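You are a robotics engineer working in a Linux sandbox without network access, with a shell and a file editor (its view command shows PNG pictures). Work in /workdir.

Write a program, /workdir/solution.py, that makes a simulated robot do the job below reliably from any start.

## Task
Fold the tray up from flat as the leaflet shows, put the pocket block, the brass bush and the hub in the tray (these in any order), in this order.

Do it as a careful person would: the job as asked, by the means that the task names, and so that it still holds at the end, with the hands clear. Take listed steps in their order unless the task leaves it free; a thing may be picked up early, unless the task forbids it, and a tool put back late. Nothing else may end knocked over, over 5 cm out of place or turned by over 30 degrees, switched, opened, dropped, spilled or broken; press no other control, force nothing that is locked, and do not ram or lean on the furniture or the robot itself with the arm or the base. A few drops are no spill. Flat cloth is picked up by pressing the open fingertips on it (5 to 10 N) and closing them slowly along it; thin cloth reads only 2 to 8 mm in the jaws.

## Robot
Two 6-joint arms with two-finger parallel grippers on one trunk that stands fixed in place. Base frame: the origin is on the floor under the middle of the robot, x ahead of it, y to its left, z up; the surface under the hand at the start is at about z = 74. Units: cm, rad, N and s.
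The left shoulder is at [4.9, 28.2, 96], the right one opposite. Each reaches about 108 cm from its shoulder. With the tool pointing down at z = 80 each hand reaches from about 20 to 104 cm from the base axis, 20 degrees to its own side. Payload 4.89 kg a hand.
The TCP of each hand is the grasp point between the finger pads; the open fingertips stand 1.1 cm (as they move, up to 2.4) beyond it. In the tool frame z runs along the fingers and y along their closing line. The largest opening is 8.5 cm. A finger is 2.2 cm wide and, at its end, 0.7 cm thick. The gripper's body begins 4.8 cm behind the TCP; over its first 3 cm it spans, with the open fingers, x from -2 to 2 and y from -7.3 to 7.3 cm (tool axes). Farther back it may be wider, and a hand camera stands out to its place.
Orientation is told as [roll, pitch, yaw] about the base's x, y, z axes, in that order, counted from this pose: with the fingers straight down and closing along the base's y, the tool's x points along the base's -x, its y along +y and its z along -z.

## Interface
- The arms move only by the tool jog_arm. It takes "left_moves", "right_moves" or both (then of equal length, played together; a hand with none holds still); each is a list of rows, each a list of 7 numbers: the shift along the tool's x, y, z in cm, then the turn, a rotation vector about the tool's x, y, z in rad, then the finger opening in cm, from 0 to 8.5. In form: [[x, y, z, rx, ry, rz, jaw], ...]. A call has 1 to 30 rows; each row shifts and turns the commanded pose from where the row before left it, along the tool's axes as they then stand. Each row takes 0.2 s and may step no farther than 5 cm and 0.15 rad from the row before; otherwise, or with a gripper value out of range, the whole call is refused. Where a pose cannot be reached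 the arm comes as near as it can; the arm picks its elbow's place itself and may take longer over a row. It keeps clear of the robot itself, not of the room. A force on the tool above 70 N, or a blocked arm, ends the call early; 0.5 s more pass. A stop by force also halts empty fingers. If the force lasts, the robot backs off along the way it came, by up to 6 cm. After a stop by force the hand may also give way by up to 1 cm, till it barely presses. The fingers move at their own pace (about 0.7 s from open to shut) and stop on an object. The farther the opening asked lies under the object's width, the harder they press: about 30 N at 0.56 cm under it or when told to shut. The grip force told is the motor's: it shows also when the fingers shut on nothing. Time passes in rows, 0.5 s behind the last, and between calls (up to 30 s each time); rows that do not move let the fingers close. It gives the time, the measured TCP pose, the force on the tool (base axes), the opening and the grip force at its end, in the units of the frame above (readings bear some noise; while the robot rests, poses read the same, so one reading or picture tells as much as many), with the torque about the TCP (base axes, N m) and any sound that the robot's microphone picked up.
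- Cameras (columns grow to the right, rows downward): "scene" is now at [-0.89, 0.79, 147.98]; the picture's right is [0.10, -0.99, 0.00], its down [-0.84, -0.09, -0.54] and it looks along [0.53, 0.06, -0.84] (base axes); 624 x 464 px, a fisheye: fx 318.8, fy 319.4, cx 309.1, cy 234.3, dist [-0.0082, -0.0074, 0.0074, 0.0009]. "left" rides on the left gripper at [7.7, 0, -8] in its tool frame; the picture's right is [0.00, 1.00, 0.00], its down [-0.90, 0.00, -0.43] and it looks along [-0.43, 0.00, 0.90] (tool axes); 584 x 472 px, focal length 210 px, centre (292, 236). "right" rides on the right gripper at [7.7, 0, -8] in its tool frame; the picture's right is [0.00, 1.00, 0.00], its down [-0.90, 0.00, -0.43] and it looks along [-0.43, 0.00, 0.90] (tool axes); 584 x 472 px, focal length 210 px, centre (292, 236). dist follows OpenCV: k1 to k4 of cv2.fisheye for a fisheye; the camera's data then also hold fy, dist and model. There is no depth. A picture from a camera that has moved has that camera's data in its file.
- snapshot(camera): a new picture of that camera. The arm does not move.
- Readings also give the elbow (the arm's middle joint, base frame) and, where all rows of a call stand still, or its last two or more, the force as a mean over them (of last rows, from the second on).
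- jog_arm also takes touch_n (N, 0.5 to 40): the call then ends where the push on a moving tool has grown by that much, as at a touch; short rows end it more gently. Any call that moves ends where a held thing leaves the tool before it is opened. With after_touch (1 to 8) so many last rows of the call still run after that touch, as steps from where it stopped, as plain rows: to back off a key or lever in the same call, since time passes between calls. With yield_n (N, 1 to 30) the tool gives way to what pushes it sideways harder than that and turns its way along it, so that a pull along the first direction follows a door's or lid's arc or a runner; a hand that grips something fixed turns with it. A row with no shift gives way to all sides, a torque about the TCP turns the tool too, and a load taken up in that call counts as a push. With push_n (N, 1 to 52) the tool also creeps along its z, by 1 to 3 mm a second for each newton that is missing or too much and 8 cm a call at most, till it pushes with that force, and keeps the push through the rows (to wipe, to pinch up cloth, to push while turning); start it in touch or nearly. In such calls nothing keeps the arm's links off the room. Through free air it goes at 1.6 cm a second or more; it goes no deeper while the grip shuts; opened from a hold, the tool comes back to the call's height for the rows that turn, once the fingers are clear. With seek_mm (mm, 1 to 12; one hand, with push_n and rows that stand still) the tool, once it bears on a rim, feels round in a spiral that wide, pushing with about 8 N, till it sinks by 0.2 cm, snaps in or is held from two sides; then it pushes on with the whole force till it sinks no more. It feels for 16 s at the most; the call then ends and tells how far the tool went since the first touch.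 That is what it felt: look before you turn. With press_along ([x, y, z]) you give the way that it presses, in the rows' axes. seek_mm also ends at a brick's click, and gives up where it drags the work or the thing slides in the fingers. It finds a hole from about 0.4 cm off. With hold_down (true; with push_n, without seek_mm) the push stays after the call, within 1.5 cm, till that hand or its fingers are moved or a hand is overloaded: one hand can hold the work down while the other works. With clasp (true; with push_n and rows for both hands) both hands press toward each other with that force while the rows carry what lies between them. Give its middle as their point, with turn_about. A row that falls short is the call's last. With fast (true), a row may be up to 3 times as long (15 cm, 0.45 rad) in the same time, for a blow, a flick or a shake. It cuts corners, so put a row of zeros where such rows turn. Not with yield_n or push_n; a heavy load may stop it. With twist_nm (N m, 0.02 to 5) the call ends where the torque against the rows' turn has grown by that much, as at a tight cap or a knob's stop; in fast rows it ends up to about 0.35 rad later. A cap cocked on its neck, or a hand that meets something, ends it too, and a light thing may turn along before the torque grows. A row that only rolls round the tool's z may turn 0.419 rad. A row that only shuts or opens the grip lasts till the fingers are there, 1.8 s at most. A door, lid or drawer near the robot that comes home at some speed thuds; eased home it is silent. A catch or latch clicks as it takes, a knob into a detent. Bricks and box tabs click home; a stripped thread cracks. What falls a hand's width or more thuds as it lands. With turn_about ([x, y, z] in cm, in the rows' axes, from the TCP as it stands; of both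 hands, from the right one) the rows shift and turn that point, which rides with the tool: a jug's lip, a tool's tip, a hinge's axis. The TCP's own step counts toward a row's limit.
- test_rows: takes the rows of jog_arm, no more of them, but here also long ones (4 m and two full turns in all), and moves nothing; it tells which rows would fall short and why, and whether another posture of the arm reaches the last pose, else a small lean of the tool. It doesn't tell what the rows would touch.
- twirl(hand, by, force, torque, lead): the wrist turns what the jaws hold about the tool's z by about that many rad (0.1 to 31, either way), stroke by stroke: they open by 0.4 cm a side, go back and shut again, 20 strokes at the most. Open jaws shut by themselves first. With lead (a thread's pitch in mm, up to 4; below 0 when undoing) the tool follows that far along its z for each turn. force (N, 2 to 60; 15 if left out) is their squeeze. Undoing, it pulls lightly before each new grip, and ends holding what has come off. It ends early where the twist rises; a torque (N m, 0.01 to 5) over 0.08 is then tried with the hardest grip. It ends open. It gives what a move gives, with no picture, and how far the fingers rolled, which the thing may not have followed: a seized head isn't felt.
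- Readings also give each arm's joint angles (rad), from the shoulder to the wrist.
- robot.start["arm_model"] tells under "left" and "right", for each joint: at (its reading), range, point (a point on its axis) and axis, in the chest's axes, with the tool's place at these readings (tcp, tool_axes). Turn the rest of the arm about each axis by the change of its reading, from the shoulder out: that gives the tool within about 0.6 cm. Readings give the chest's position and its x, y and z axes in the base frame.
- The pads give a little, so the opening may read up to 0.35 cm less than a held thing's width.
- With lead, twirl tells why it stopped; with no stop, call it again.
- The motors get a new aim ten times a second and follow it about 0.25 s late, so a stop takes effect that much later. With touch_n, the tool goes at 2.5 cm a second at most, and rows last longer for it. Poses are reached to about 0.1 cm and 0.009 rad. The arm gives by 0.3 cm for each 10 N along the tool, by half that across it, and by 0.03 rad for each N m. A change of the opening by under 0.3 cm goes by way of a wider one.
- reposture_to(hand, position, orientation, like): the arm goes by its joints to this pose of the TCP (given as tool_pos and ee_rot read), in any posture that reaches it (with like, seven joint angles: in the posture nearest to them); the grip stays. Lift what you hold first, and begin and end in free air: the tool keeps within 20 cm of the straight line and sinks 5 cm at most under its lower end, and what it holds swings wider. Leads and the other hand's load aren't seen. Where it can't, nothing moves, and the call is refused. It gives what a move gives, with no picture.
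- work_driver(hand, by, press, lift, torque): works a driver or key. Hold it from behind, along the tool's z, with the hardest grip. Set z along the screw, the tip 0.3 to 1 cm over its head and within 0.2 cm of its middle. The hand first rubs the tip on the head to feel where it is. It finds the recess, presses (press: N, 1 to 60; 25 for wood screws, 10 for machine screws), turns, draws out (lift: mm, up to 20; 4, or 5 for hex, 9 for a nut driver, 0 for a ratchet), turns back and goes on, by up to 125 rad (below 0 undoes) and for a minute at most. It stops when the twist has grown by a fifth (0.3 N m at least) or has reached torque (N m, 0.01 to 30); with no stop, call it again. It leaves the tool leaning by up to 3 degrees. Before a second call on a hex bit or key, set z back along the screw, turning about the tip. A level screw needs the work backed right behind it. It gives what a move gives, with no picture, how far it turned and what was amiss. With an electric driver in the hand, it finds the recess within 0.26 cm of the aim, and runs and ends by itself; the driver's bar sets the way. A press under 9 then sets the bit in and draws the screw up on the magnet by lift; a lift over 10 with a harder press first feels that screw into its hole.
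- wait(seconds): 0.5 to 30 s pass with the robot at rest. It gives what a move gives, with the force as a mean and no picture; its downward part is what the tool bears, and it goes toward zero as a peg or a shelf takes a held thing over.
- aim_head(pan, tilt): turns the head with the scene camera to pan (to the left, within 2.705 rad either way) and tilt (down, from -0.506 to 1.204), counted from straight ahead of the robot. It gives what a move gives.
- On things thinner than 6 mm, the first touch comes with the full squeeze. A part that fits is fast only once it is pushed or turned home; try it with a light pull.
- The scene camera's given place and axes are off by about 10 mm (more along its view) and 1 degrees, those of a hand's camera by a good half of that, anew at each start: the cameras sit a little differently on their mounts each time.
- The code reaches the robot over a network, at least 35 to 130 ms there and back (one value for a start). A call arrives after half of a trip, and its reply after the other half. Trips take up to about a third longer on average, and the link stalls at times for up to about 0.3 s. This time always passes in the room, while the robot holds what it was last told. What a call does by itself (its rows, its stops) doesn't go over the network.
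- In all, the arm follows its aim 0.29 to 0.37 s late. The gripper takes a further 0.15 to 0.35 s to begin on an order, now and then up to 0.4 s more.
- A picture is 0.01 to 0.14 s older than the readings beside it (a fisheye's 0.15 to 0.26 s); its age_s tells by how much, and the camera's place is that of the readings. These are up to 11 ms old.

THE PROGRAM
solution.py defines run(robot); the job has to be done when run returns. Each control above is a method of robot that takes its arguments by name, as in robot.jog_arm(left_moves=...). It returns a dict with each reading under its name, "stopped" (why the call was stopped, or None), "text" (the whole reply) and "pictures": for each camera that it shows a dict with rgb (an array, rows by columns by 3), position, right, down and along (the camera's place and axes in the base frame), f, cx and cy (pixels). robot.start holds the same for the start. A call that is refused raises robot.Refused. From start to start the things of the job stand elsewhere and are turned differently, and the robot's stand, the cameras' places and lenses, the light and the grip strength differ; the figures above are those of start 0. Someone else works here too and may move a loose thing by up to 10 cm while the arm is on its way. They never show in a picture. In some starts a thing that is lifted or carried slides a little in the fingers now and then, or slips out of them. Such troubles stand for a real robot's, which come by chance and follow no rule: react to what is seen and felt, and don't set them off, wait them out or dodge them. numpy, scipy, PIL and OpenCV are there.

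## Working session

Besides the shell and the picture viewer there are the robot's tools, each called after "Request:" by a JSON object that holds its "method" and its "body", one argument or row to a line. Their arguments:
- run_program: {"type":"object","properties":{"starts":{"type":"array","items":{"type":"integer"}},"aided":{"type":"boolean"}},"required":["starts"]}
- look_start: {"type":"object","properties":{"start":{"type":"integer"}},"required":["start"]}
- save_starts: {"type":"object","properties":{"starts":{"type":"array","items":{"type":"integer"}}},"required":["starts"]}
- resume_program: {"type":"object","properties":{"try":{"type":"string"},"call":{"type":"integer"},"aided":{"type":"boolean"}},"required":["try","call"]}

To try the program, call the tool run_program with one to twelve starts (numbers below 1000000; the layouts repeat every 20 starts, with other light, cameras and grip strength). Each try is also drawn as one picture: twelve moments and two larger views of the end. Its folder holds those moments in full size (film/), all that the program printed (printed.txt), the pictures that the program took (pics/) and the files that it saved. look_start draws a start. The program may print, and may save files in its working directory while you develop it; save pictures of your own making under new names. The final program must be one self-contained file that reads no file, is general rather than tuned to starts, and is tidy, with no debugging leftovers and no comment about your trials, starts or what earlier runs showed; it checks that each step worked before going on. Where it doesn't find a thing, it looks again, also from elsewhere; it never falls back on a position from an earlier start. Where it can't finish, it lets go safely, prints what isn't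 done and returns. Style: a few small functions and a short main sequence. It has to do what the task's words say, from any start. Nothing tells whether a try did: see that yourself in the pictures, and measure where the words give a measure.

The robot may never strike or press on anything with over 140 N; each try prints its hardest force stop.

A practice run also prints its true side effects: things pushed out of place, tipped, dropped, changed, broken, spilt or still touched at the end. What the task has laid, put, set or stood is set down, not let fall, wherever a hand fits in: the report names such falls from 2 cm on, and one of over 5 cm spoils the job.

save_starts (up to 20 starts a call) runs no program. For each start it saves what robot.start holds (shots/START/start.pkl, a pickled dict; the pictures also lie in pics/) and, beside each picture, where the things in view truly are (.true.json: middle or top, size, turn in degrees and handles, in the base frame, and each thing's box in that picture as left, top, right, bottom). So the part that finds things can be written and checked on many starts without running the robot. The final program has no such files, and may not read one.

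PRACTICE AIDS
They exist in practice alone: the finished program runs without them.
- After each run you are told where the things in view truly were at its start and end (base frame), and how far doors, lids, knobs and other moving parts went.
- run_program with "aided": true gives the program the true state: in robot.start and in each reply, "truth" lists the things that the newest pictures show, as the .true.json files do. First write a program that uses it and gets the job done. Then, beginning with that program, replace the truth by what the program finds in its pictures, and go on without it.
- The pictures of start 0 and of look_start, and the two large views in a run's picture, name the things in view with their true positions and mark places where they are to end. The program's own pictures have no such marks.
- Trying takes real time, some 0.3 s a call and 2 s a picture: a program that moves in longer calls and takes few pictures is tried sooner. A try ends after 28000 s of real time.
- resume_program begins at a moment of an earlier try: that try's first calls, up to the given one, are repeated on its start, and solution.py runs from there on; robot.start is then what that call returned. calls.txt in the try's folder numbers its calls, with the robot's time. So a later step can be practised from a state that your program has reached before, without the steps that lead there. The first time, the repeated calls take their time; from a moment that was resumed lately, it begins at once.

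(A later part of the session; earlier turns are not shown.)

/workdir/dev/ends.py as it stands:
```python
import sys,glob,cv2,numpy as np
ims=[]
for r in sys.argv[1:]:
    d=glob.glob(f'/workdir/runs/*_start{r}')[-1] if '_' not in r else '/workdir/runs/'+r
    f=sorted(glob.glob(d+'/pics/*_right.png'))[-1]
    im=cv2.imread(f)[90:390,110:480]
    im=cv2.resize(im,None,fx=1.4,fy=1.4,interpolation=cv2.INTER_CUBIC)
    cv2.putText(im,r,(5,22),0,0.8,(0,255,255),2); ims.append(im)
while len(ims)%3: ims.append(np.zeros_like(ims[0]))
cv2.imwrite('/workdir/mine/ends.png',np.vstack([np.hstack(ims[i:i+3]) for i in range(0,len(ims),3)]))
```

View /workdir/mine/ends.png

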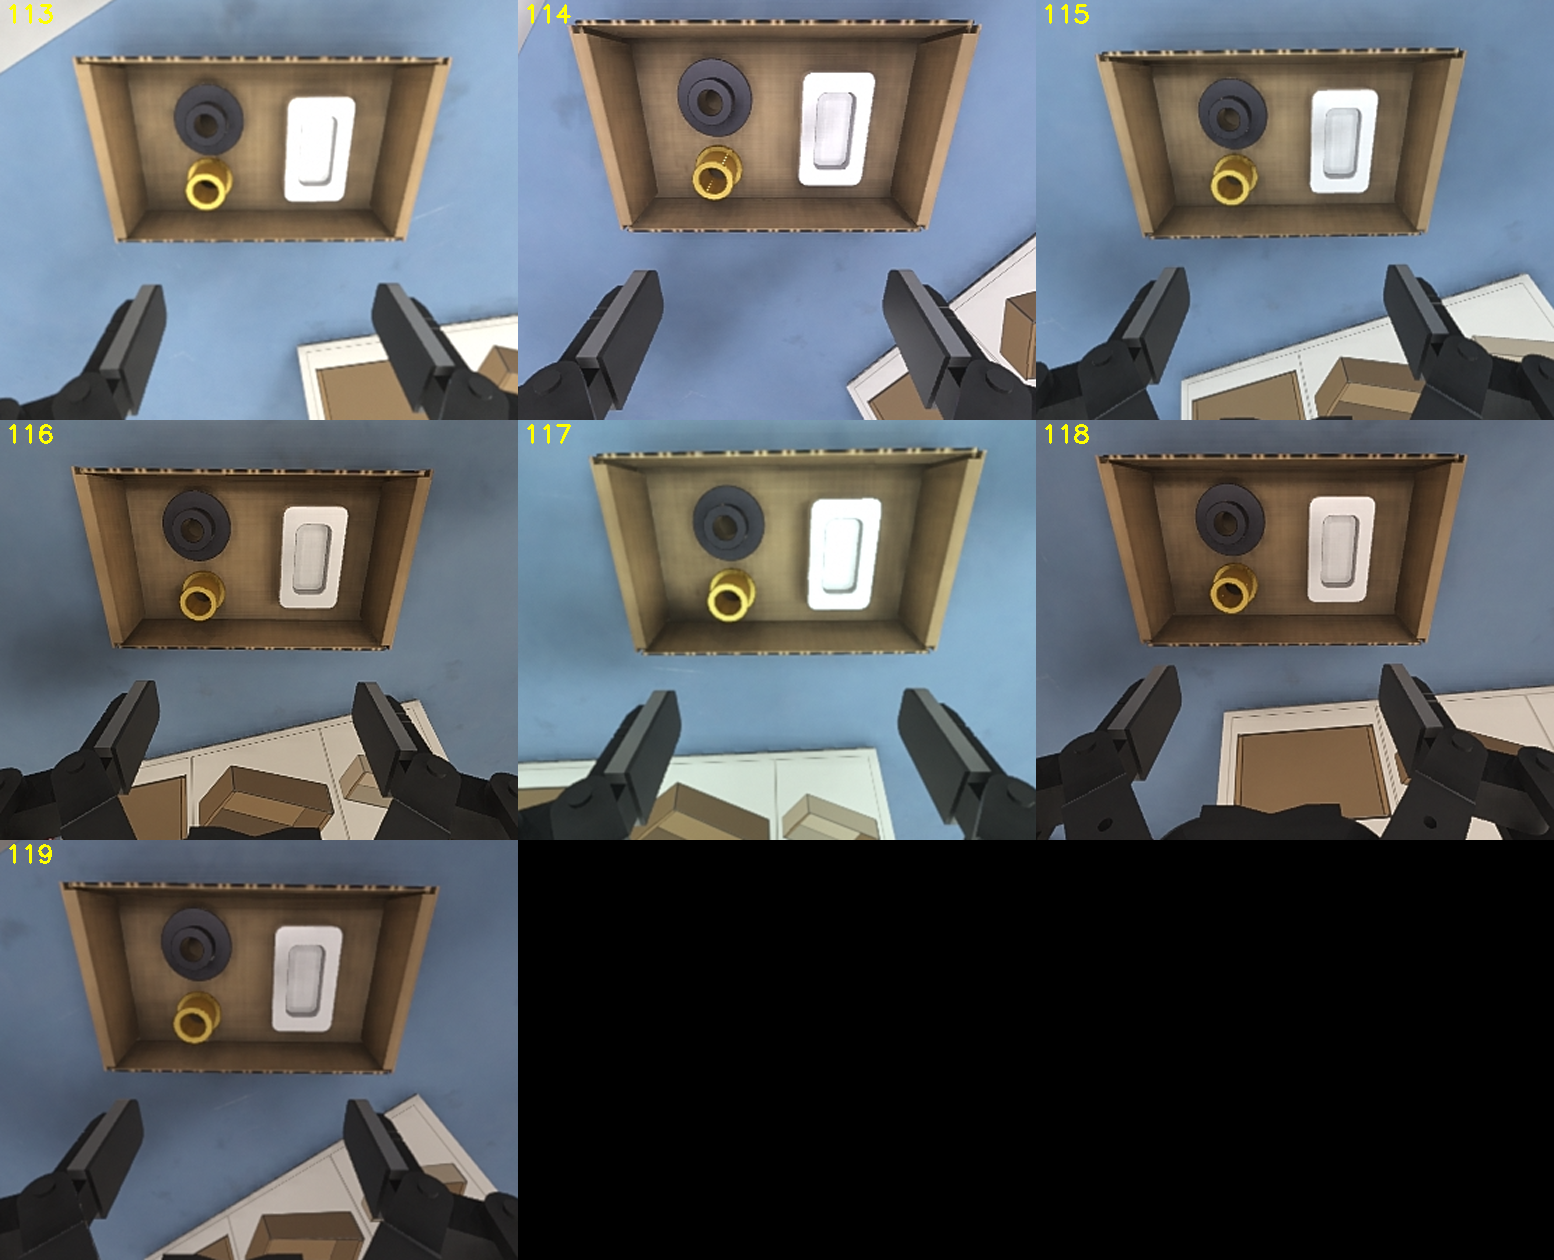

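Request:
{"method": "run_program", "body": {
  "starts": [120,121,122,123,124,125,126]
}}

```text
start 120: the program ran to its end; ended at 649 s after 304 calls; force stops 0; side effects: none; picture: runs/058_start120/film.png
truly, at the start (base frame, cm): tray middle [62.6, 6.7, 74.1], turned -107.0 degrees; pocket block middle [63.9, 34.2, 75.1], turned -90.0 degrees; tray inside top [63.0, 6.6, 74.3], turned -107.0 degrees; brass bush middle [76.1, -9.9, 75.6], turned 118.0 degrees; hub middle [62.8, -21.3, 75.3], turned 105.0 degrees; tray left inner wall middle [68.2, 25.0, 74.1], turned to 0.0 degrees (shut 90.0, open 0.0); tray left wall top middle [67.4, 22.3, 74.1], turned to 0.0 degrees (shut 90.0, open 0.0); tray right back ear middle [66.9, -8.4, 74.1], turned to 0.0 degrees (shut 90.0, open 0.0); tray left outer wall middle [66.5, 19.5, 74.1], turned to 0.0 degrees (shut 90.0, open 0.0); tray left front ear middle [58.3, 21.9, 74.1], turned to 0.0 degrees (shut 90.0, open 0.0); tray right inner wall middle [57.0, -11.6, 74.1], turned to 0.0 degrees (shut 90.0, open 0.0); tray right wall top middle [57.8, -8.8, 74.1], turned to 0.0 degrees (shut 90.0, open 0.0); tray left back ear middle [74.7, 16.8, 74.1], turned to 0.0 degrees (shut 90.0, open 0.0); tray right outer wall middle [58.7, -6.1, 74.1], turned to 0.0 degrees (shut 90.0, open 0.0); tray leaflet middle [95.3, -5.5, 87.3], turned -90.0 degrees; tray back wall middle [70.9, 4.2, 74.1], turned to 0.0 degrees (shut 90.0, open 0.0)
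truly, at the end (base frame, cm): tray middle [62.0, 6.7, 74.1], turned -108.0 degrees; pocket block middle [63.4, 10.8, 75.4], turned -18.0 degrees; tray inside top [62.4, 6.6, 74.3], turned -108.0 degrees; brass bush middle [63.8, 1.6, 75.9], turned 118.0 degrees; hub middle [58.5, 3.2, 75.6], turned 105.0 degrees; tray right wall top middle [58.7, -3.3, 79.2], turned to 92.4 degrees (shut 90.0, open 0.0); tray right outer wall middle [58.6, -3.6, 76.7], turned to 89.5 degrees (shut 90.0, open 0.0); tray right front ear middle [55.5, -2.2, 76.5], turned to 89.5 degrees (shut 90.0, open 0.0); tray right inner wall middle [58.8, -2.9, 76.7], turned to 86.8 degrees (shut 90.0, open 0.0); tray left wall top middle [65.2, 16.7, 79.3], turned to 87.6 degrees (shut 90.0, open 0.0); tray left outer wall middle [65.3, 17.0, 76.7], turned to 89.4 degrees (shut 90.0, open 0.0); tray left inner wall middle [65.1, 16.3, 76.8], turned to 91.6 degrees (shut 90.0, open 0.0); tray front wall middle [56.2, 8.6, 76.7], turned to 90.7 degrees (shut 90.0, open 0.0); tray back wall middle [67.8, 4.8, 76.7], turned to 91.3 degrees (shut 90.0, open 0.0)
truly, parts that move: tray left inner wall turns from 90 (shut) to 0 (open) degrees: 0 at the start, 0 to 109.5 on the way, 91.6 at the end; tray left wall top turns from 90 (shut) to 0 (open) degrees: 0 at the start, -0.1 to 98.7 on the way, 87.6 at the end; tray right back ear turns from 90 (shut) to 0 (open) degrees: 0 at the start, 0 to 152 on the way, 89.5 at the end; tray left outer wall turns from 90 (shut) to 0 (open) degrees: 0 at the start, -0.1 to 90.5 on the way, 89.4 at the end; tray left front ear turns from 90 (shut) to 0 (open) degrees: 0 at the start, 0 to 151.4 on the way, 89.5 at the end; tray right inner wall turns from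 90 (shut) to 0 (open) degrees: 0 at the start, 0 to 99.8 on the way, 86.8 at the end; tray right wall top turns from 90 (shut) to 0 (open) degrees: 0 at the start, 0 to 98.9 on the way, 92.4 at the end; tray left back ear turns from 90 (shut) to 0 (open) degrees: 0 at the start, -0.1 to 151.3 on the way, 89.5 at the end
The tray is folded and filled.

start 121: the program ran to its end; ended at 638 s after 301 calls; force stops 0; side effects: none; picture: runs/058_start121/film.png
truly, at the start (base frame, cm): tray middle [54.4, 12.5, 74.1], turned 65.0 degrees; pocket block middle [64.8, 43.0, 75.1], turned 46.0 degrees; tray inside top [54.0, 12.7, 74.3], turned 65.0 degrees; brass bush middle [46.6, -31.1, 75.6], turned 125.0 degrees; hub middle [72.8, -17.4, 75.3], turned -170.0 degrees; tray right inner wall middle [62.5, 29.8, 74.1], turned to 0.0 degrees (shut 90.0, open 0.0); tray right wall top middle [61.3, 27.3, 74.1], turned to 0.0 degrees (shut 90.0, open 0.0); tray right outer wall middle [60.1, 24.7, 74.1], turned to 0.0 degrees (shut 90.0, open 0.0); tray right back ear middle [52.2, 28.1, 74.1], turned to 0.0 degrees (shut 90.0, open 0.0); tray right front ear middle [67.8, 20.8, 74.1], turned to 0.0 degrees (shut 90.0, open 0.0); tray left inner wall middle [46.2, -4.7, 74.1], turned to 0.0 degrees (shut 90.0, open 0.0); tray left front ear middle [56.5, -3.1, 74.1], turned to 0.0 degrees (shut 90.0, open 0.0); tray left wall top middle [47.4, -2.2, 74.1], turned to 0.0 degrees (shut 90.0, open 0.0); tray left outer wall middle [48.6, 0.4, 74.1], turned to 0.0 degrees (shut 90.0, open 0.0); duct tape middle [89.0, 58.0, 76.4], turned -90.0 degrees; tray back wall middle [46.5, 16.3, 74.1], turned to 0.0 degrees (shut 90.0, open 0.0)
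truly, at the end (base frame, cm): tray middle [53.9, 12.7, 74.1], turned 64.0 degrees; pocket block middle [55.8, 16.5, 75.4], turned -25.0 degrees; tray inside top [53.5, 12.9, 74.3], turned 64.0 degrees; brass bush middle [54.8, 7.4, 75.9], turned 128.0 degrees; hub middle [50.3, 9.6, 75.6], turned -170.0 degrees; tray left wall top middle [49.3, 3.2, 79.2], turned to 90.4 degrees (shut 90.0, open 0.0); tray left front ear middle [52.5, 1.7, 76.7], turned to 89.5 degrees (shut 90.0, open 0.0); tray right wall top middle [58.4, 22.2, 79.2], turned to 94.0 degrees (shut 90.0, open 0.0); tray left outer wall middle [49.2, 2.9, 76.7], turned to 89.4 degrees (shut 90.0, open 0.0); tray left inner wall middle [49.5, 3.5, 76.7], turned to 88.8 degrees (shut 90.0, open 0.0); tray right outer wall middle [58.5, 22.5, 76.7], turned to 89.4 degrees (shut 90.0, open 0.0); tray right inner wall middle [58.2, 21.8, 76.7], turned to 85.2 degrees (shut 90.0, open 0.0); tray left back ear middle [46.1, 4.7, 76.7], turned to 89.5 degrees (shut 90.0, open 0.0); tray right front ear middle [61.6, 20.6, 76.7], turned to 89.5 degrees (shut 90.0, open 0.0); tray back wall middle [48.2, 15.4, 76.7], turned to 88.0 degrees (shut 90.0, open 0.0); tray front wall middle [59.5, 10.0, 76.7], turned to 87.1 degrees (shut 90.0, open 0.0)
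truly, parts that move: tray right inner wall turns from 90 (shut) to 0 (open) degrees: 0 at the start, 0 to 100 on the way, 85.2 at the end; tray right wall top turns from 90 (shut) to 0 (open) degrees: 0 at the start, -0.4 to 98.5 on the way, 94 at the end; tray right outer wall turns from 90 (shut) to 0 (open) degrees: 0 at the start, -0.1 to 90.5 on the way, 89.4 at the end; tray right back ear turns from 90 (shut) to 0 (open) degrees: 0 at the start, -1.3 to 151.6 on the way, 89.5 at the end; tray right front ear turns from 90 (shut) to 0 (open) degrees: 0 at the start, -1.9 to 150.9 on the way, 89.5 at the end; tray left inner wall turns from 90 (shut) to 0 (open) degrees: 0 at the start, 0 to 107.9 on the way, 88.8 at the end; tray left front ear turns from 90 (shut) to 0 (open) degrees: 0 at the start, -1.9 to 149.8 on the way, 89.5 at the end; tray left wall top turns from 90 (shut) to 0 (open) degrees: 0 at the start, 0 to 98.3 on the way, 90.4 at the end
The tray is folded and filled.

start 122: the program ran to its end; ended at 714 s after 352 calls; force stops 0; side effects: none; picture: runs/058_start122/film.png
truly, at the start (base frame, cm): tray middle [58.9, 5.1, 74.1], turned -115.0 degrees; pocket block middle [59.9, 41.1, 75.1], turned 36.0 degrees; tray inside top [59.3, 5.0, 74.3], turned -115.0 degrees; brass bush middle [66.8, -32.1, 75.6], turned 154.0 degrees; hub middle [67.7, -23.1, 75.3], turned 56.0 degrees; tray left inner wall middle [67.0, 22.5, 74.1], turned to 0.0 degrees (shut 90.0, open 0.0); tray left wall top middle [65.8, 19.9, 74.1], turned to 0.0 degrees (shut 90.0, open 0.0); tray left outer wall middle [64.6, 17.3, 74.1], turned to 0.0 degrees (shut 90.0, open 0.0); tray left back ear middle [72.3, 13.5, 74.1],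 turned to 0.0 degrees (shut 90.0, open 0.0); tray right inner wall middle [50.8, -12.2, 74.1], turned to 0.0 degrees (shut 90.0, open 0.0); tray right back ear middle [61.1, -10.4, 74.1], turned to 0.0 degrees (shut 90.0, open 0.0); tray left front ear middle [56.7, 20.7, 74.1], turned to 0.0 degrees (shut 90.0, open 0.0); tray right wall top middle [52.0, -9.6, 74.1], turned to 0.0 degrees (shut 90.0, open 0.0); tray right outer wall middle [53.2, -7.0, 74.1], turned to 0.0 degrees (shut 90.0, open 0.0); stapler arm middle [99.5, 32.9, 78.1], turned to -0.0 degrees (shut 0.0, open 9.0); duct tape middle [84.0, 53.0, 76.4], turned -90.0 degrees
truly, at the end (base frame, cm): tray middle [58.7, 5.2, 74.1], turned -115.0 degrees; pocket block middle [60.9, 9.1, 75.4], turned -25.0 degrees; tray inside top [59.0, 5.0, 74.3], turned -115.0 degrees; brass bush middle [59.1, -0.1, 75.9], turned 163.0 degrees; hub middle [54.6, 2.2, 75.6], turned 45.0 degrees; tray right wall top middle [54.2, -4.3, 79.2], turned to 93.1 degrees (shut 90.0, open 0.0); tray right back ear middle [57.3, -5.8, 76.6], turned to 89.5 degrees (shut 90.0, open 0.0); tray right outer wall middle [54.0, -4.6, 76.7], turned to 89.4 degrees (shut 90.0, open 0.0); tray right inner wall middle [54.3, -4.0, 76.7], turned to 86.1 degrees (shut 90.0, open 0.0); tray left wall top middle [63.2, 14.7, 79.2], turned to 90.7 degrees (shut 90.0, open 0.0); tray right front ear middle [51.0, -2.8, 76.6], turned to 89.5 degrees (shut 90.0, open 0.0); tray left outer wall middle [63.4, 15.0, 76.7], turned to 89.4 degrees (shut 90.0, open 0.0); tray left inner wall middle [63.0, 14.3, 76.7], turned to 88.5 degrees (shut 90.0, open 0.0); tray left back ear middle [66.4, 13.2, 76.6], turned to 89.5 degrees (shut 90.0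, open 0.0); tray front wall middle [53.1, 7.9, 76.7], turned to 88.3 degrees (shut 90.0, open 0.0); duct tape middle [84.0, 53.0, 76.4], turned -90.0 degrees
truly, parts that move: tray left inner wall turns from 90 (shut) to 0 (open) degrees: 0 at the start, 0 to 107.7 on the way, 88.5 at the end; tray left wall top turns from 90 (shut) to 0 (open) degrees: 0 at the start, -0.1 to 98.9 on the way, 90.7 at the end; tray left outer wall turns from 90 (shut) to 0 (open) degrees: 0 at the start, -0.1 to 90.5 on the way, 89.4 at the end; tray left back ear turns from 90 (shut) to 0 (open) degrees: 0 at the start, 0 to 150.9 on the way, 89.5 at the end; tray right inner wall turns from 90 (shut) to 0 (open) degrees: 0 at the start, 0 to 98.9 on the way, 86.1 at the end; tray right back ear turns from 90 (shut) to 0 (open) degrees: 0 at the start, 0 to 151 on the way, 89.5 at the end; tray left front ear turns from 90 (shut) to 0 (open) degrees: 0 at the start, -0.6 to 151.6 on the way, 89.5 at the end; tray right wall top turns from 90 (shut) to 0 (open) degrees: 0 at the start, 0 to 99.5 on the way, 93.1 at the end
put the hub in the tray: the hub slipped out
put the brass bush in the tray: the brass bush slipped out
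put the brass bush in the tray: the brass bush slipped out
The tray is folded and filled.

start 123: the program ran to its end; ended at 631 s after 303 calls; force stops 0; side effects: none; picture: runs/058_start123/film.png
truly, at the start (base frame, cm): tray middle [61.4, -7.9, 74.1], turned -113.0 degrees; pocket block middle [72.9, 22.6, 75.1], turned 42.0 degrees; tray inside top [61.8, -8.1, 74.3], turned -113.0 degrees; brass bush middle [56.1, -32.4, 75.6], turned -64.0 degrees; hub middle [56.2, -40.6, 75.3], turned -20.0 degrees; tray left front ear middle [58.5, 7.6, 74.1], turned to 0.0 degrees (shut 90.0, open 0.0); tray left wall top middle [67.6, 7.1, 74.1], turned to 0.0 degrees (shut 90.0, open 0.0); tray left inner wall middle [68.7, 9.8, 74.1], turned to 0.0 degrees (shut 90.0, open 0.0); tray left outer wall middle [66.5, 4.5, 74.1], turned to 0.0 degrees (shut 90.0, open 0.0); tray front wall middle [53.3, -4.6, 74.1], turned to 0.0 degrees (shut 90.0, open 0.0); tray left back ear middle [74.4, 1.0, 74.1], turned to 0.0 degrees (shut 90.0, open 0.0); tray back wall middle [69.4, -11.2, 74.1], turned to 0.0 degrees (shut 90.0, open 0.0); tray right inner wall middle [54.1, -25.6, 74.1], turned to 0.0 degrees (shut 90.0, open 0.0); tray right back ear middle [64.2, -23.4, 74.1], turned to 0.0 degrees (shut 90.0, open 0.0); tray right front ear middle [48.4, -16.8, 74.1], turned to 0.0 degrees (shut 90.0, open 0.0); tray right wall top middle [55.1, -22.9, 74.1], turned to 0.0 degrees (shut 90.0, open 0.0)
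truly, at the end (base frame, cm): tray middle [60.8, -8.1, 74.1], turned -113.0 degrees; pocket block middle [62.6, -4.3, 75.4], turned -23.0 degrees; tray inside top [61.1, -8.3, 74.3], turned -113.0 degrees; brass bush middle [62.0, -13.5, 75.9], turned -65.0 degrees; hub middle [57.2, -11.6, 75.6], turned -20.0 degrees; tray right wall top middle [56.7, -17.8, 79.2], turned to 91.2 degrees (shut 90.0, open 0.0); tray right outer wall middle [56.6, -18.1, 76.7], turned to 89.4 degrees (shut 90.0, open 0.0); tray right back ear middle [59.9, -19.1, 76.6], turned to 89.5 degrees (shut 90.0, open 0.0); tray right inner wall middle [56.8, -17.4, 76.7], turned to 88.0 degrees (shut 90.0, open 0.0); tray right front ear middle [53.4, -16.4, 76.6], turned to 89.5 degrees (shut 90.0, open 0.0); tray left wall top middle [64.9, 1.6, 79.2], turned to 91.4 degrees (shut 90.0, open 0.0); tray left outer wall middle [65.0, 1.9, 76.7], turned to 89.4 degrees (shut 90.0, open 0.0); tray left inner wall middle [64.7, 1.2, 76.7], turned to 87.8 degrees (shut 90.0, open 0.0); tray left back ear middle [68.1, 0.2, 76.6], turned to 89.5 degrees (shut 90.0, open 0.0); tray front wall middle [55.0, -5.7, 76.7], turned to 88.3 degrees (shut 90.0, open 0.0); tray back wall middle [66.5, -10.5, 76.7], turned to 89.0 degrees (shut 90.0, open 0.0)
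truly, parts that move: tray left front ear turns from 90 (shut) to 0 (open) degrees: 0 at the start, 0 to 144.9 on the way, 89.5 at the end; tray left wall top turns from 90 (shut) to 0 (open) degrees: 0 at the start, 0 to 98.6 on the way, 91.4 at the end; tray left inner wall turns from 90 (shut) to 0 (open) degrees: 0 at the start, 0 to 108.6 on the way, 87.8 at the end; tray left outer wall turns from 90 (shut) to 0 (open) degrees: 0 at the start, -0.2 to 90.5 on the way, 89.4 at the end; tray front wall turns from 90 (shut) to 0 (open) degrees: 0 at the start, 0 to 133 on the way, 88.3 at the end; tray left back ear turns from 90 (shut) to 0 (open) degrees: 0 at the start, 0 to 154.3 on the way, 89.5 at the end; tray back wall turns from 90 (shut) to 0 (open) degrees: 0 at the start, 0 to 133.9 on the way, 89 at the end; tray right inner wall turns from 90 (shut) to 0 (open) degrees: 0 at the start, 0 to 109.1 on the way, 88 at the end
The tray is folded and filled.

start 124: the program ran to its end; ended at 618 s after 304 calls; force stops 0; side effects: none; picture: runs/058_start124/film.png
truly, at the start (base frame, cm): tray middle [58.2, -3.7, 74.1], turned -88.0 degrees; pocket block middle [58.0, 29.7, 75.1], turned -92.0 degrees; tray inside top [58.6, -3.7, 74.3], turned -88.0 degrees; brass bush middle [41.9, -29.2, 75.6], turned 44.0 degrees; hub middle [53.8, -32.4, 75.3], turned -133.0 degrees; tray left inner wall middle [57.4, 15.4, 74.1], turned to 0.0 degrees (shut 90.0, open 0.0); tray left back ear middle [66.2, 9.8, 74.1], turned to 0.0 degrees (shut 90.0, open 0.0); tray left wall top middle [57.5, 12.5, 74.1], turned to 0.0 degrees (shut 90.0, open 0.0); tray left outer wall middle [57.7, 9.7, 74.1], turned to 0.0 degrees (shut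 90.0, open 0.0); tray right inner wall middle [59.0, -22.8, 74.1], turned to 0.0 degrees (shut 90.0, open 0.0); tray right wall top middle [58.9, -20.0, 74.1], turned to 0.0 degrees (shut 90.0, open 0.0); tray right outer wall middle [58.8, -17.1, 74.1], turned to 0.0 degrees (shut 90.0, open 0.0); stapler arm middle [94.5, 32.9, 78.1], turned to -0.0 degrees (shut 0.0, open 9.0); tray left front ear middle [49.1, 9.1, 74.1], turned to 0.0 degrees (shut 90.0, open 0.0); tray right front ear middle [50.2, -17.3, 74.1], turned to 0.0 degrees (shut 90.0, open 0.0); tray right back ear middle [67.3, -16.6, 74.1], turned to 0.0 degrees (shut 90.0, open 0.0)
truly, at the end (base frame, cm): tray middle [57.9, -3.9, 74.1], turned -87.0 degrees; pocket block middle [57.9, 0.5, 75.4], turned -177.0 degrees; tray inside top [58.3, -3.8, 74.3], turned -87.0 degrees; brass bush middle [61.5, -7.9, 75.9], turned 45.0 degrees; hub middle [56.2, -8.2, 75.6], turned -133.0 degrees; tray left wall top middle [57.4, 6.6, 79.2], turned to 91.9 degrees (shut 90.0, open 0.0); tray right wall top middle [58.5, -14.4, 79.2], turned to 93.8 degrees (shut 90.0, open 0.0); tray right front ear middle [55.0, -14.5, 76.6], turned to 89.5 degrees (shut 90.0, open 0.0); tray left outer wall middle [57.4, 7.0, 76.7], turned to 89.4 degrees (shut 90.0, open 0.0); tray right outer wall middle [58.5, -14.7, 76.7], turned to 89.4 degrees (shut 90.0, open 0.0); tray left inner wall middle [57.4, 6.3, 76.7], turned to 87.3 degrees (shut 90.0, open 0.0); tray right inner wall middle [58.5, -14.0, 76.7], turned to 85.4 degrees (shut 90.0, open 0.0); tray left back ear middle [61.0, 6.8, 76.7], turned to 89.5 degrees (shut 90.0, open 0.0); tray right back ear middle [62.0, -14.2, 76.7], turned to 89.5 degrees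 (shut 90.0, open 0.0); tray front wall middle [51.7, -4.2, 76.7], turned to 88.4 degrees (shut 90.0, open 0.0); duct tape middle [79.0, 53.0, 76.4], turned -90.0 degrees
truly, parts that move: tray left inner wall turns from 90 (shut) to 0 (open) degrees: 0 at the start, 0 to 105.8 on the way, 87.3 at the end; tray left back ear turns from 90 (shut) to 0 (open) degrees: 0 at the start, -1.3 to 149.9 on the way, 89.5 at the end; tray left wall top turns from 90 (shut) to 0 (open) degrees: 0 at the start, 0 to 99.5 on the way, 91.9 at the end; tray left outer wall turns from 90 (shut) to 0 (open) degrees: 0 at the start, -0.2 to 90.5 on the way, 89.4 at the end; tray right inner wall turns from 90 (shut) to 0 (open) degrees: 0 at the start, 0 to 99.3 on the way, 85.4 at the end; tray right wall top turns from 90 (shut) to 0 (open) degrees: 0 at the start, 0 to 98.9 on the way, 93.8 at the end; tray right outer wall turns from 90 (shut) to 0 (open) degrees: 0 at the start, -0.2 to 90.6 on the way, 89.4 at the end; stapler arm turns from 0 (shut) to 9 (open) degrees: -0 at the start, -0 to -0 on the way, -0 at the end
The tray is folded and filled.

start 125: the program ran to its end; ended at 657 s after 316 calls; force stops 0; side effects: none; picture: runs/058_start125/film.png
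truly, at the start (base frame, cm): tray middle [66.0, -9.9, 74.1], turned -123.0 degrees; pocket block middle [83.4, 14.9, 75.1], turned 101.0 degrees; tray inside top [66.4, -10.1, 74.3], turned -123.0 degrees; brass bush middle [61.9, -41.4, 75.6], turned -86.0 degrees; hub middle [70.4, -34.2, 75.3], turned 157.0 degrees; tray left front ear middle [66.1, 5.9, 74.1], turned to 0.0 degrees (shut 90.0, open 0.0); tray right inner wall middle [55.6, -25.9, 74.1], turned to 0.0 degrees (shut 90.0, open 0.0); tray front wall middle [58.7, -5.1, 74.1], turned to 0.0 degrees (shut 90.0, open 0.0); tray right back ear middle [66.0, -25.6, 74.1], turned to 0.0 degrees (shut 90.0, open 0.0); tray right wall top middle [57.2, -23.5, 74.1], turned to 0.0 degrees (shut 90.0, open 0.0); tray right outer wall middle [58.7, -21.1, 74.1], turned to 0.0 degrees (shut 90.0, open 0.0); tray left outer wall middle [73.4, 1.3, 74.1], turned to 0.0 degrees (shut 90.0, open 0.0); tray left wall top middle [74.9, 3.8, 74.1], turned to 0.0 degrees (shut 90.0, open 0.0); tray left inner wall middle [76.5, 6.1, 74.1], turned to 0.0 degrees (shut 90.0, open 0.0); tray right front ear middle [51.7, -16.3, 74.1], turned to 0.0 degrees (shut 90.0, open 0.0); tray left back ear middle [80.4, -3.5, 74.1], turned to 0.0 degrees (shut 90.0, open 0.0)
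truly, at the end (base frame, cm): tray middle [65.9, -9.9, 74.1], turned -124.0 degrees; pocket block middle [68.4, -6.4, 75.4], turned 146.0 degrees; tray inside top [66.3, -10.2, 74.3], turned -124.0 degrees; brass bush middle [66.3, -15.3, 75.9], turned -86.0 degrees; hub middle [62.0, -12.3, 75.6], turned 162.0 degrees; tray right wall top middle [60.1, -18.7, 79.2], turned to 91.3 degrees (shut 90.0, open 0.0); tray right back ear middle [63.1, -20.7, 76.7], turned to 89.5 degrees (shut 90.0, open 0.0); tray right outer wall middle [59.9, -19.0, 76.7], turned to 89.4 degrees (shut 90.0, open 0.0); tray right inner wall middle [60.3, -18.4, 76.7], turned to 87.9 degrees (shut 90.0, open 0.0); tray right front ear middle [57.1, -16.7, 76.7], turned to 89.5 degrees (shut 90.0, open 0.0); tray left front ear middle [68.8, 0.8, 76.7], turned to 89.5 degrees (shut 90.0, open 0.0); tray left wall top middle [71.8, -1.2, 79.3], turned to 88.1 degrees (shut 90.0, open 0.0); tray front wall middle [60.7, -6.5, 76.7], turned to 87.7 degrees (shut 90.0, open 0.0); tray left outer wall middle [72.0, -0.9, 76.7], turned to 89.4 degrees (shut 90.0, open 0.0); tray left inner wall middle [71.6, -1.5, 76.8], turned to 91.1 degrees (shut 90.0, open 0.0); tray left back ear middle [74.8, -3.2, 76.7], turned to 89.5 degrees (shut 90.0, open 0.0)
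truly, parts that move: tray left front ear turns from 90 (shut) to 0 (open) degrees: 0 at the start, 0 to 153.1 on the way, 89.5 at the end; tray right inner wall turns from 90 (shut) to 0 (open) degrees: 0 at the start, 0 to 108.3 on the way, 87.9 at the end; tray front wall turns from 90 (shut) to 0 (open) degrees: 0 at the start, 0 to 131.6 on the way, 87.7 at the end; tray right back ear turns from 90 (shut) to 0 (open) degrees: 0 at the start, -1.6 to 151.2 on the way, 89.5 at the end; tray right wall top turns from 90 (shut) to 0 (open) degrees: 0 at the start, 0 to 98.6 on the way, 91.3 at the end; tray right outer wall turns from 90 (shut) to 0 (open) degrees: 0 at the start, -0.2 to 90.6 on the way, 89.4 at the end; tray left outer wall turns from 90 (shut) to 0 (open) degrees: 0 at the start, -0.1 to 90.5 on the way, 89.4 at the end; tray left wall top turns from 90 (shut) to 0 (open) degrees: 0 at the start, -0.4 to 98.5 on the way, 88.1 at the end
put the hub in the tray: stopped in row 7 (right hand): the held thing left the tool; the commanded pose is now the measured one
The tray is folded and filled.

start 126: the program ran to its end; ended at 692 s after 323 calls; force stops 0; side effects: none; picture: runs/058_start126/film.png
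truly, at the start (base frame, cm): tray middle [50.4, 0.0, 74.1], turned 93.0 degrees; pocket block middle [49.6, 51.3, 75.1], turned -44.0 degrees; tray inside top [50.0, 0.0, 74.3], turned 93.0 degrees; brass bush middle [61.7, -29.1, 75.6], turned -80.0 degrees; hub middle [80.9, -21.8, 75.3], turned 52.0 degrees; tray left inner wall middle [51.3, -19.1, 74.1], turned to 0.0 degrees (shut 90.0, open 0.0); tray left wall top middle [51.2, -16.3, 74.1], turned to 0.0 degrees (shut 90.0, open 0.0); tray left outer wall middle [51.0, -13.4, 74.1], turned to 0.0 degrees (shut 90.0, open 0.0); tray left front ear middle [59.6, -12.7, 74.1], turned to 0.0 degrees (shut 90.0, open 0.0); tray left back ear middle [42.4, -13.6, 74.1], turned to 0.0 degrees (shut 90.0, open 0.0); tray front wall middle [59.1, 0.4, 74.1], turned to 0.0 degrees (shut 90.0, open 0.0); tray back wall middle [41.7, -0.4, 74.1], turned to 0.0 degrees (shut 90.0, open 0.0); tray right front ear middle [58.3, 13.6, 74.1], turned to 0.0 degrees (shut 90.0, open 0.0); tray leaflet middle [88.9, 9.5, 87.3], turned -79.0 degrees; tray right inner wall middle [49.4, 19.1, 74.1], turned to 0.0 degrees (shut 90.0, open 0.0); tray right wall top middle [49.6, 16.3, 74.1], turned to 0.0 degrees (shut 90.0, open 0.0)
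truly, at the end (base frame, cm): tray middle [50.0, -0.4, 74.1], turned 93.0 degrees; pocket block middle [49.8, 4.0, 75.4], turned 3.0 degrees; tray inside top [49.6, -0.4, 74.3], turned 93.0 degrees; brass bush middle [53.7, -4.5, 75.9], turned -79.0 degrees; hub middle [48.0, -4.9, 75.6], turned 48.0 degrees; tray left wall top middle [50.5, -10.9, 79.2], turned to 93.5 degrees (shut 90.0, open 0.0); tray right wall top middle [49.5, 10.1, 79.2], turned to 89.3 degrees (shut 90.0, open 0.0); tray left outer wall middle [50.6, -11.2, 76.7], turned to 89.4 degrees (shut 90.0, open 0.0); tray right outer wall middle [49.5, 10.5, 76.7], turned to 89.4 degrees (shut 90.0, open 0.0); tray left back ear middle [47.0, -11.1, 76.7], turned to 89.5 degrees (shut 90.0, open 0.0); tray left inner wall middle [50.5, -10.5, 76.7], turned to 85.7 degrees (shut 90.0, open 0.0); tray left front ear middle [54.1, -10.7, 76.7], turned to 89.5 degrees (shut 90.0, open 0.0); tray right inner wall middle [49.5, 9.7, 76.7], turned to 89.9 degrees (shut 90.0, open 0.0); tray back wall middle [43.8, -0.7, 76.7], turned to 88.0 degrees (shut 90.0, open 0.0); tray front wall middle [56.3, -0.1, 76.7], turned to 87.7 degrees (shut 90.0, open 0.0)
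truly, parts that move: tray left inner wall turns from 90 (shut) to 0 (open) degrees: 0 at the start, 0 to 108.8 on the way, 85.7 at the end; tray left wall top turns from 90 (shut) to 0 (open) degrees: 0 at the start, -0.1 to 99.1 on the way, 93.5 at the end; tray left outer wall turns from 90 (shut) to 0 (open) degrees: 0 at the start, -0.1 to 90.5 on the way, 89.4 at the end; tray left front ear turns from 90 (shut) to 0 (open) degrees: 0 at the start, 0 to 154.7 on the way, 89.5 at the end; tray left back ear turns from 90 (shut) to 0 (open) degrees: 0 at the start, -0.1 to 151.8 on the way, 89.5 at the end; tray front wall turns from 90 (shut) to 0 (open) degrees: 0 at the start, 0 to 132.2 on the way, 87.7 at the end; tray back wall turns from 90 (shut) to 0 (open) degrees: 0 at the start, 0 to 134.1 on the way, 88 at the end; tray right front ear turns from 90 (shut) to 0 (open) degrees: 0 at the start, 0 to 151.2 on the way, 89.5 at the end
put the hub in the tray: stopped in row 8 (right hand): the held thing left the tool; the commanded pose is now the measured one
The tray is folded and filled.
```

```bash
cd /workdir; cat runs/057_start114/printed.txt; ls runs/057_start114/pics | grep png | tr '\n' ' '; cat dev/pics.py
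```

```text
put the pocket block in the tray: the fingers missed the pocket block
The tray is folded and filled.
000_left.png 000_right.png 000_scene.png 002_scene.png 004_left.png 005_right.png 016_left.png 017_right.png 019_left.png 020_right.png 023_left.png 029_left.png 049_left.png 050_right.png 053_right.png 059_right.png 079_left.png 080_right.png 082_left.png 088_left.png 106_left.png 107_right.png 109_right.png 114_right.png 130_left.png 131_right.png 133_left.png 139_left.png 155_left.png 156_right.png 158_right.png 164_right.png 180_left.png 181_right.png 183_left.png 188_left.png 199_left.png 220_left.png 231_left.png 232_right.png 234_right.png 239_right.png 250_right.png 271_right.png 280_left.png 281_right.png 284_left.png 286_left.png 294_left.png 295_right.png 298_left.png 300_left.png 302_left.png 308_left.png 316_left.png 319_right.png 321_right.png 327_right.png 335_right.png 338_right.png 340_right.png 346_right.png 354_right.png 356_left.png 357_right.png 360_right.png import sys,glob,cv2,numpy as np
cols=int(sys.argv[1]); sc=float(sys.argv[2]); ims=[]
for a in sys.argv[3:]:
    r,n=a.split(':'); f=glob.glob(f'/workdir/runs/{r}/pics/{int(n):03d}_*.png')[0]
    im=cv2.resize(cv2.imread(f),(int(584*sc),int(472*sc)),interpolation=cv2.INTER_AREA)
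    cv2.putText(im,r.split('start')[1]+':'+f.split('/')[-1][:-4],(4,18),0,0.6,(0,255,255),2); ims.append(im)
while len(ims)%cols: ims.append(ims[0]*0)
cv2.imwrite('/workdir/mine/m.png',np.vstack([np.hstack(ims[i:i+cols]) for i in range(0,len(ims),cols)]))
```

```bash
cd /workdir; python dev/ends.py 120 121 122 123 124 125 126; python dev/pics.py 3 0.8 057_start114:284 057_start114:286 057_start114:294 057_start114:298 057_start114:300 057_start114:302; for s in 122 125 126; do echo == $s; ls runs/058_start$s/pics | grep png | tail -26 | tr '\n' ' '; echo; done; tail -50 runs/058_start125/calls.txt | cut -c1-220
```

```text
== 122
297_left.png 304_left.png 307_right.png 309_right.png 319_left.png 320_right.png 323_right.png 325_right.png 331_right.png 339_right.png 342_right.png 344_right.png 353_left.png 354_right.png 358_right.png 360_right.png 362_right.png 371_left.png 372_right.png 375_right.png 377_right.png 384_right.png 391_right.png 393_left.png 394_right.png 397_right.png 
== 125
232_right.png 234_right.png 239_right.png 250_right.png 271_right.png 279_left.png 280_right.png 283_left.png 285_left.png 292_left.png 299_left.png 303_right.png 305_right.png 314_left.png 315_right.png 318_right.png 320_right.png 327_right.png 334_right.png 337_right.png 339_right.png 346_right.png 353_right.png 355_left.png 356_right.png 359_right.png 
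== 126
241_right.png 246_right.png 257_right.png 277_right.png 286_left.png 287_right.png 290_left.png 292_left.png 294_left.png 300_left.png 308_left.png 311_right.png 313_right.png 323_left.png 324_right.png 327_right.png 329_right.png 335_right.png 343_right.png 346_right.png 348_right.png 354_right.png 362_right.png 364_left.png 365_right.png 368_right.png 
267 575.1 s jog_arm
268 577.2 s jog_arm
269 578.7 s jog_arm
270 580.2 s jog_arm
271 583.0 s jog_arm
272 583.1 s snapshot
273 583.2 s snapshot
274 587.0 s jog_arm
275 588.5 s jog_arm
276 588.6 s snapshot
277 590.0 s jog_arm
278 590.0 s snapshot
279 591.8 s jog_arm
280 594.7 s jog_arm
281 597.6 s jog_arm
282 599.5 s jog_arm
283 601.4 s jog_arm
284 601.5 s snapshot
285 603.2 s jog_arm
286 606.3 s jog_arm
287 609.2 s jog_arm
288 611.2 s jog_arm
289 613.1 s jog_arm
290 614.4 s jog_arm
291 614.5 s snapshot
292 615.7 s jog_arm
293 618.2 s jog_arm
294 618.2 s snapshot
295 619.6 s jog_arm
296 619.7 s snapshot
297 621.2 s jog_arm
298 624.1 s jog_arm
299 626.8 s jog_arm
300 628.7 s jog_arm
301 631.0 s jog_arm
302 631.1 s snapshot
303 633.6 s jog_arm
304 636.7 s jog_arm
305 639.9 s jog_arm
306 642.0 s jog_arm
307 643.9 s jog_arm
308 645.1 s jog_arm
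309 645.2 s snapshot
310 648.2 s jog_arm
311 648.3 s snapshot
312 648.4 s snapshot
313 652.2 s jog_arm
314 653.9 s jog_arm
315 653.9 s snapshot
316 656.9 s jog_arm
```

View /workdir/mine/ends.png

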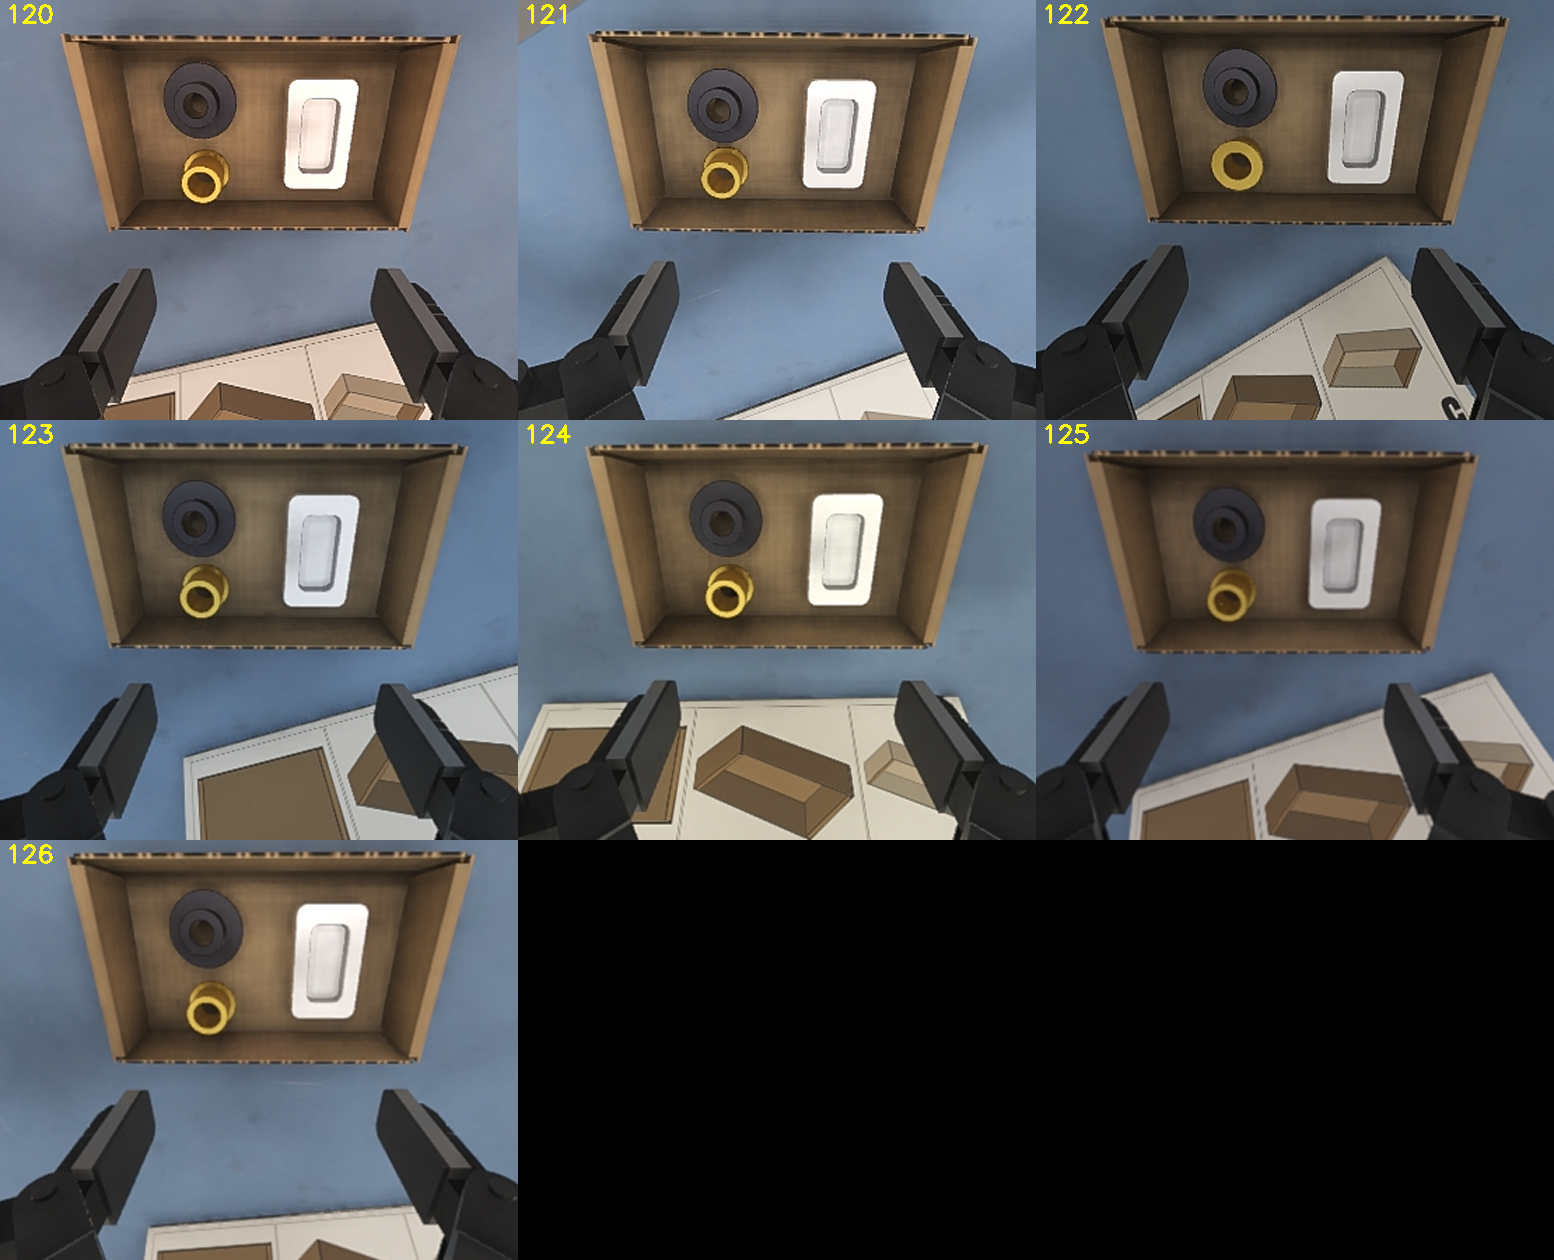

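View /workdir/mine/m.png

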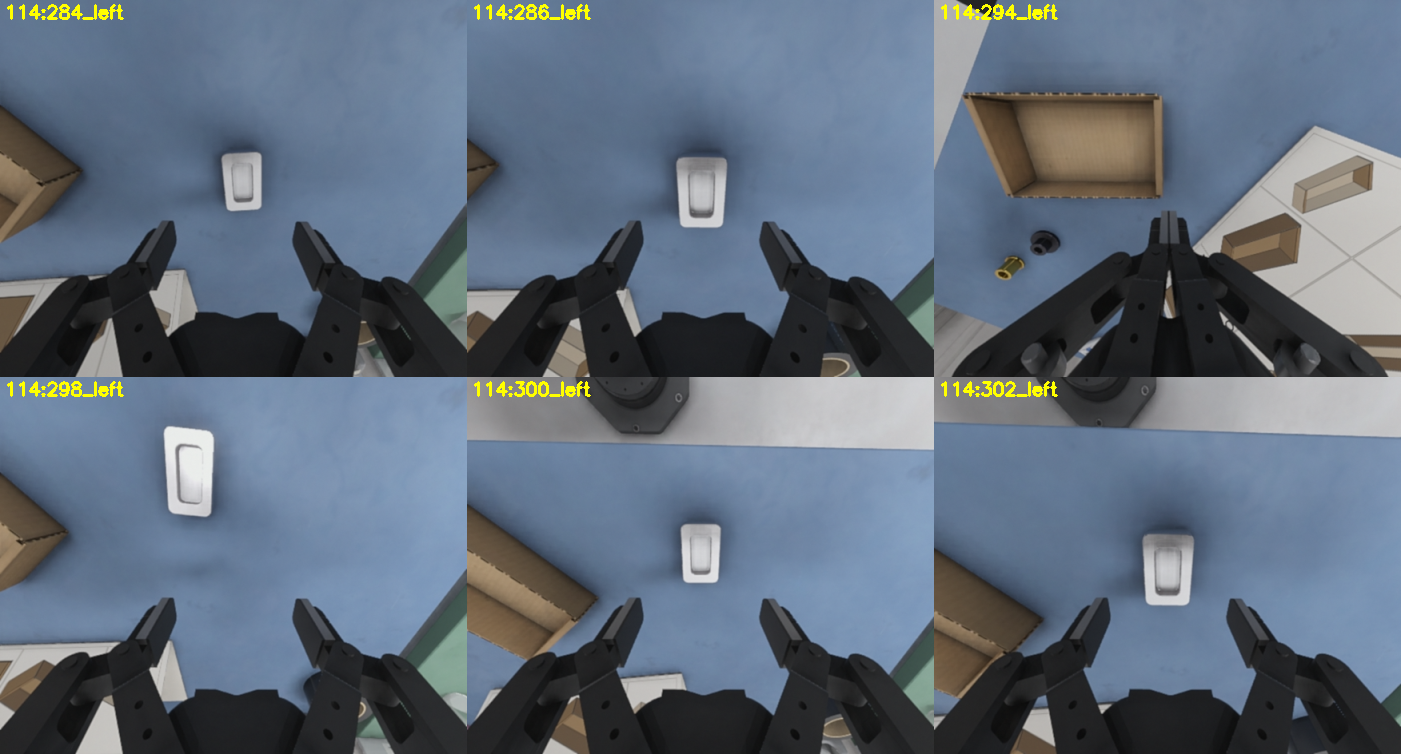

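```bash
cd /workdir; python - <<'E'
import cv2,glob,numpy as np
ims=[]
for n in [307,309,323,325,342,344,358,360,362,375,377,384]:
    f=glob.glob(f'runs/058_start122/pics/{n:03d}_*.png')[0]
    im=cv2.imread(f)[110:370,140:440]
    im=cv2.resize(im,None,fx=1.3,fy=1.3,interpolation=cv2.INTER_CUBIC)
    cv2.putText(im,str(n),(5,22),0,0.8,(0,255,255),2); ims.append(im)
cv2.imwrite('mine/m.png',np.vstack([np.hstack(ims[i:i+4]) for i in range(0,12,4)]))
E
```

```text
(no output)
```

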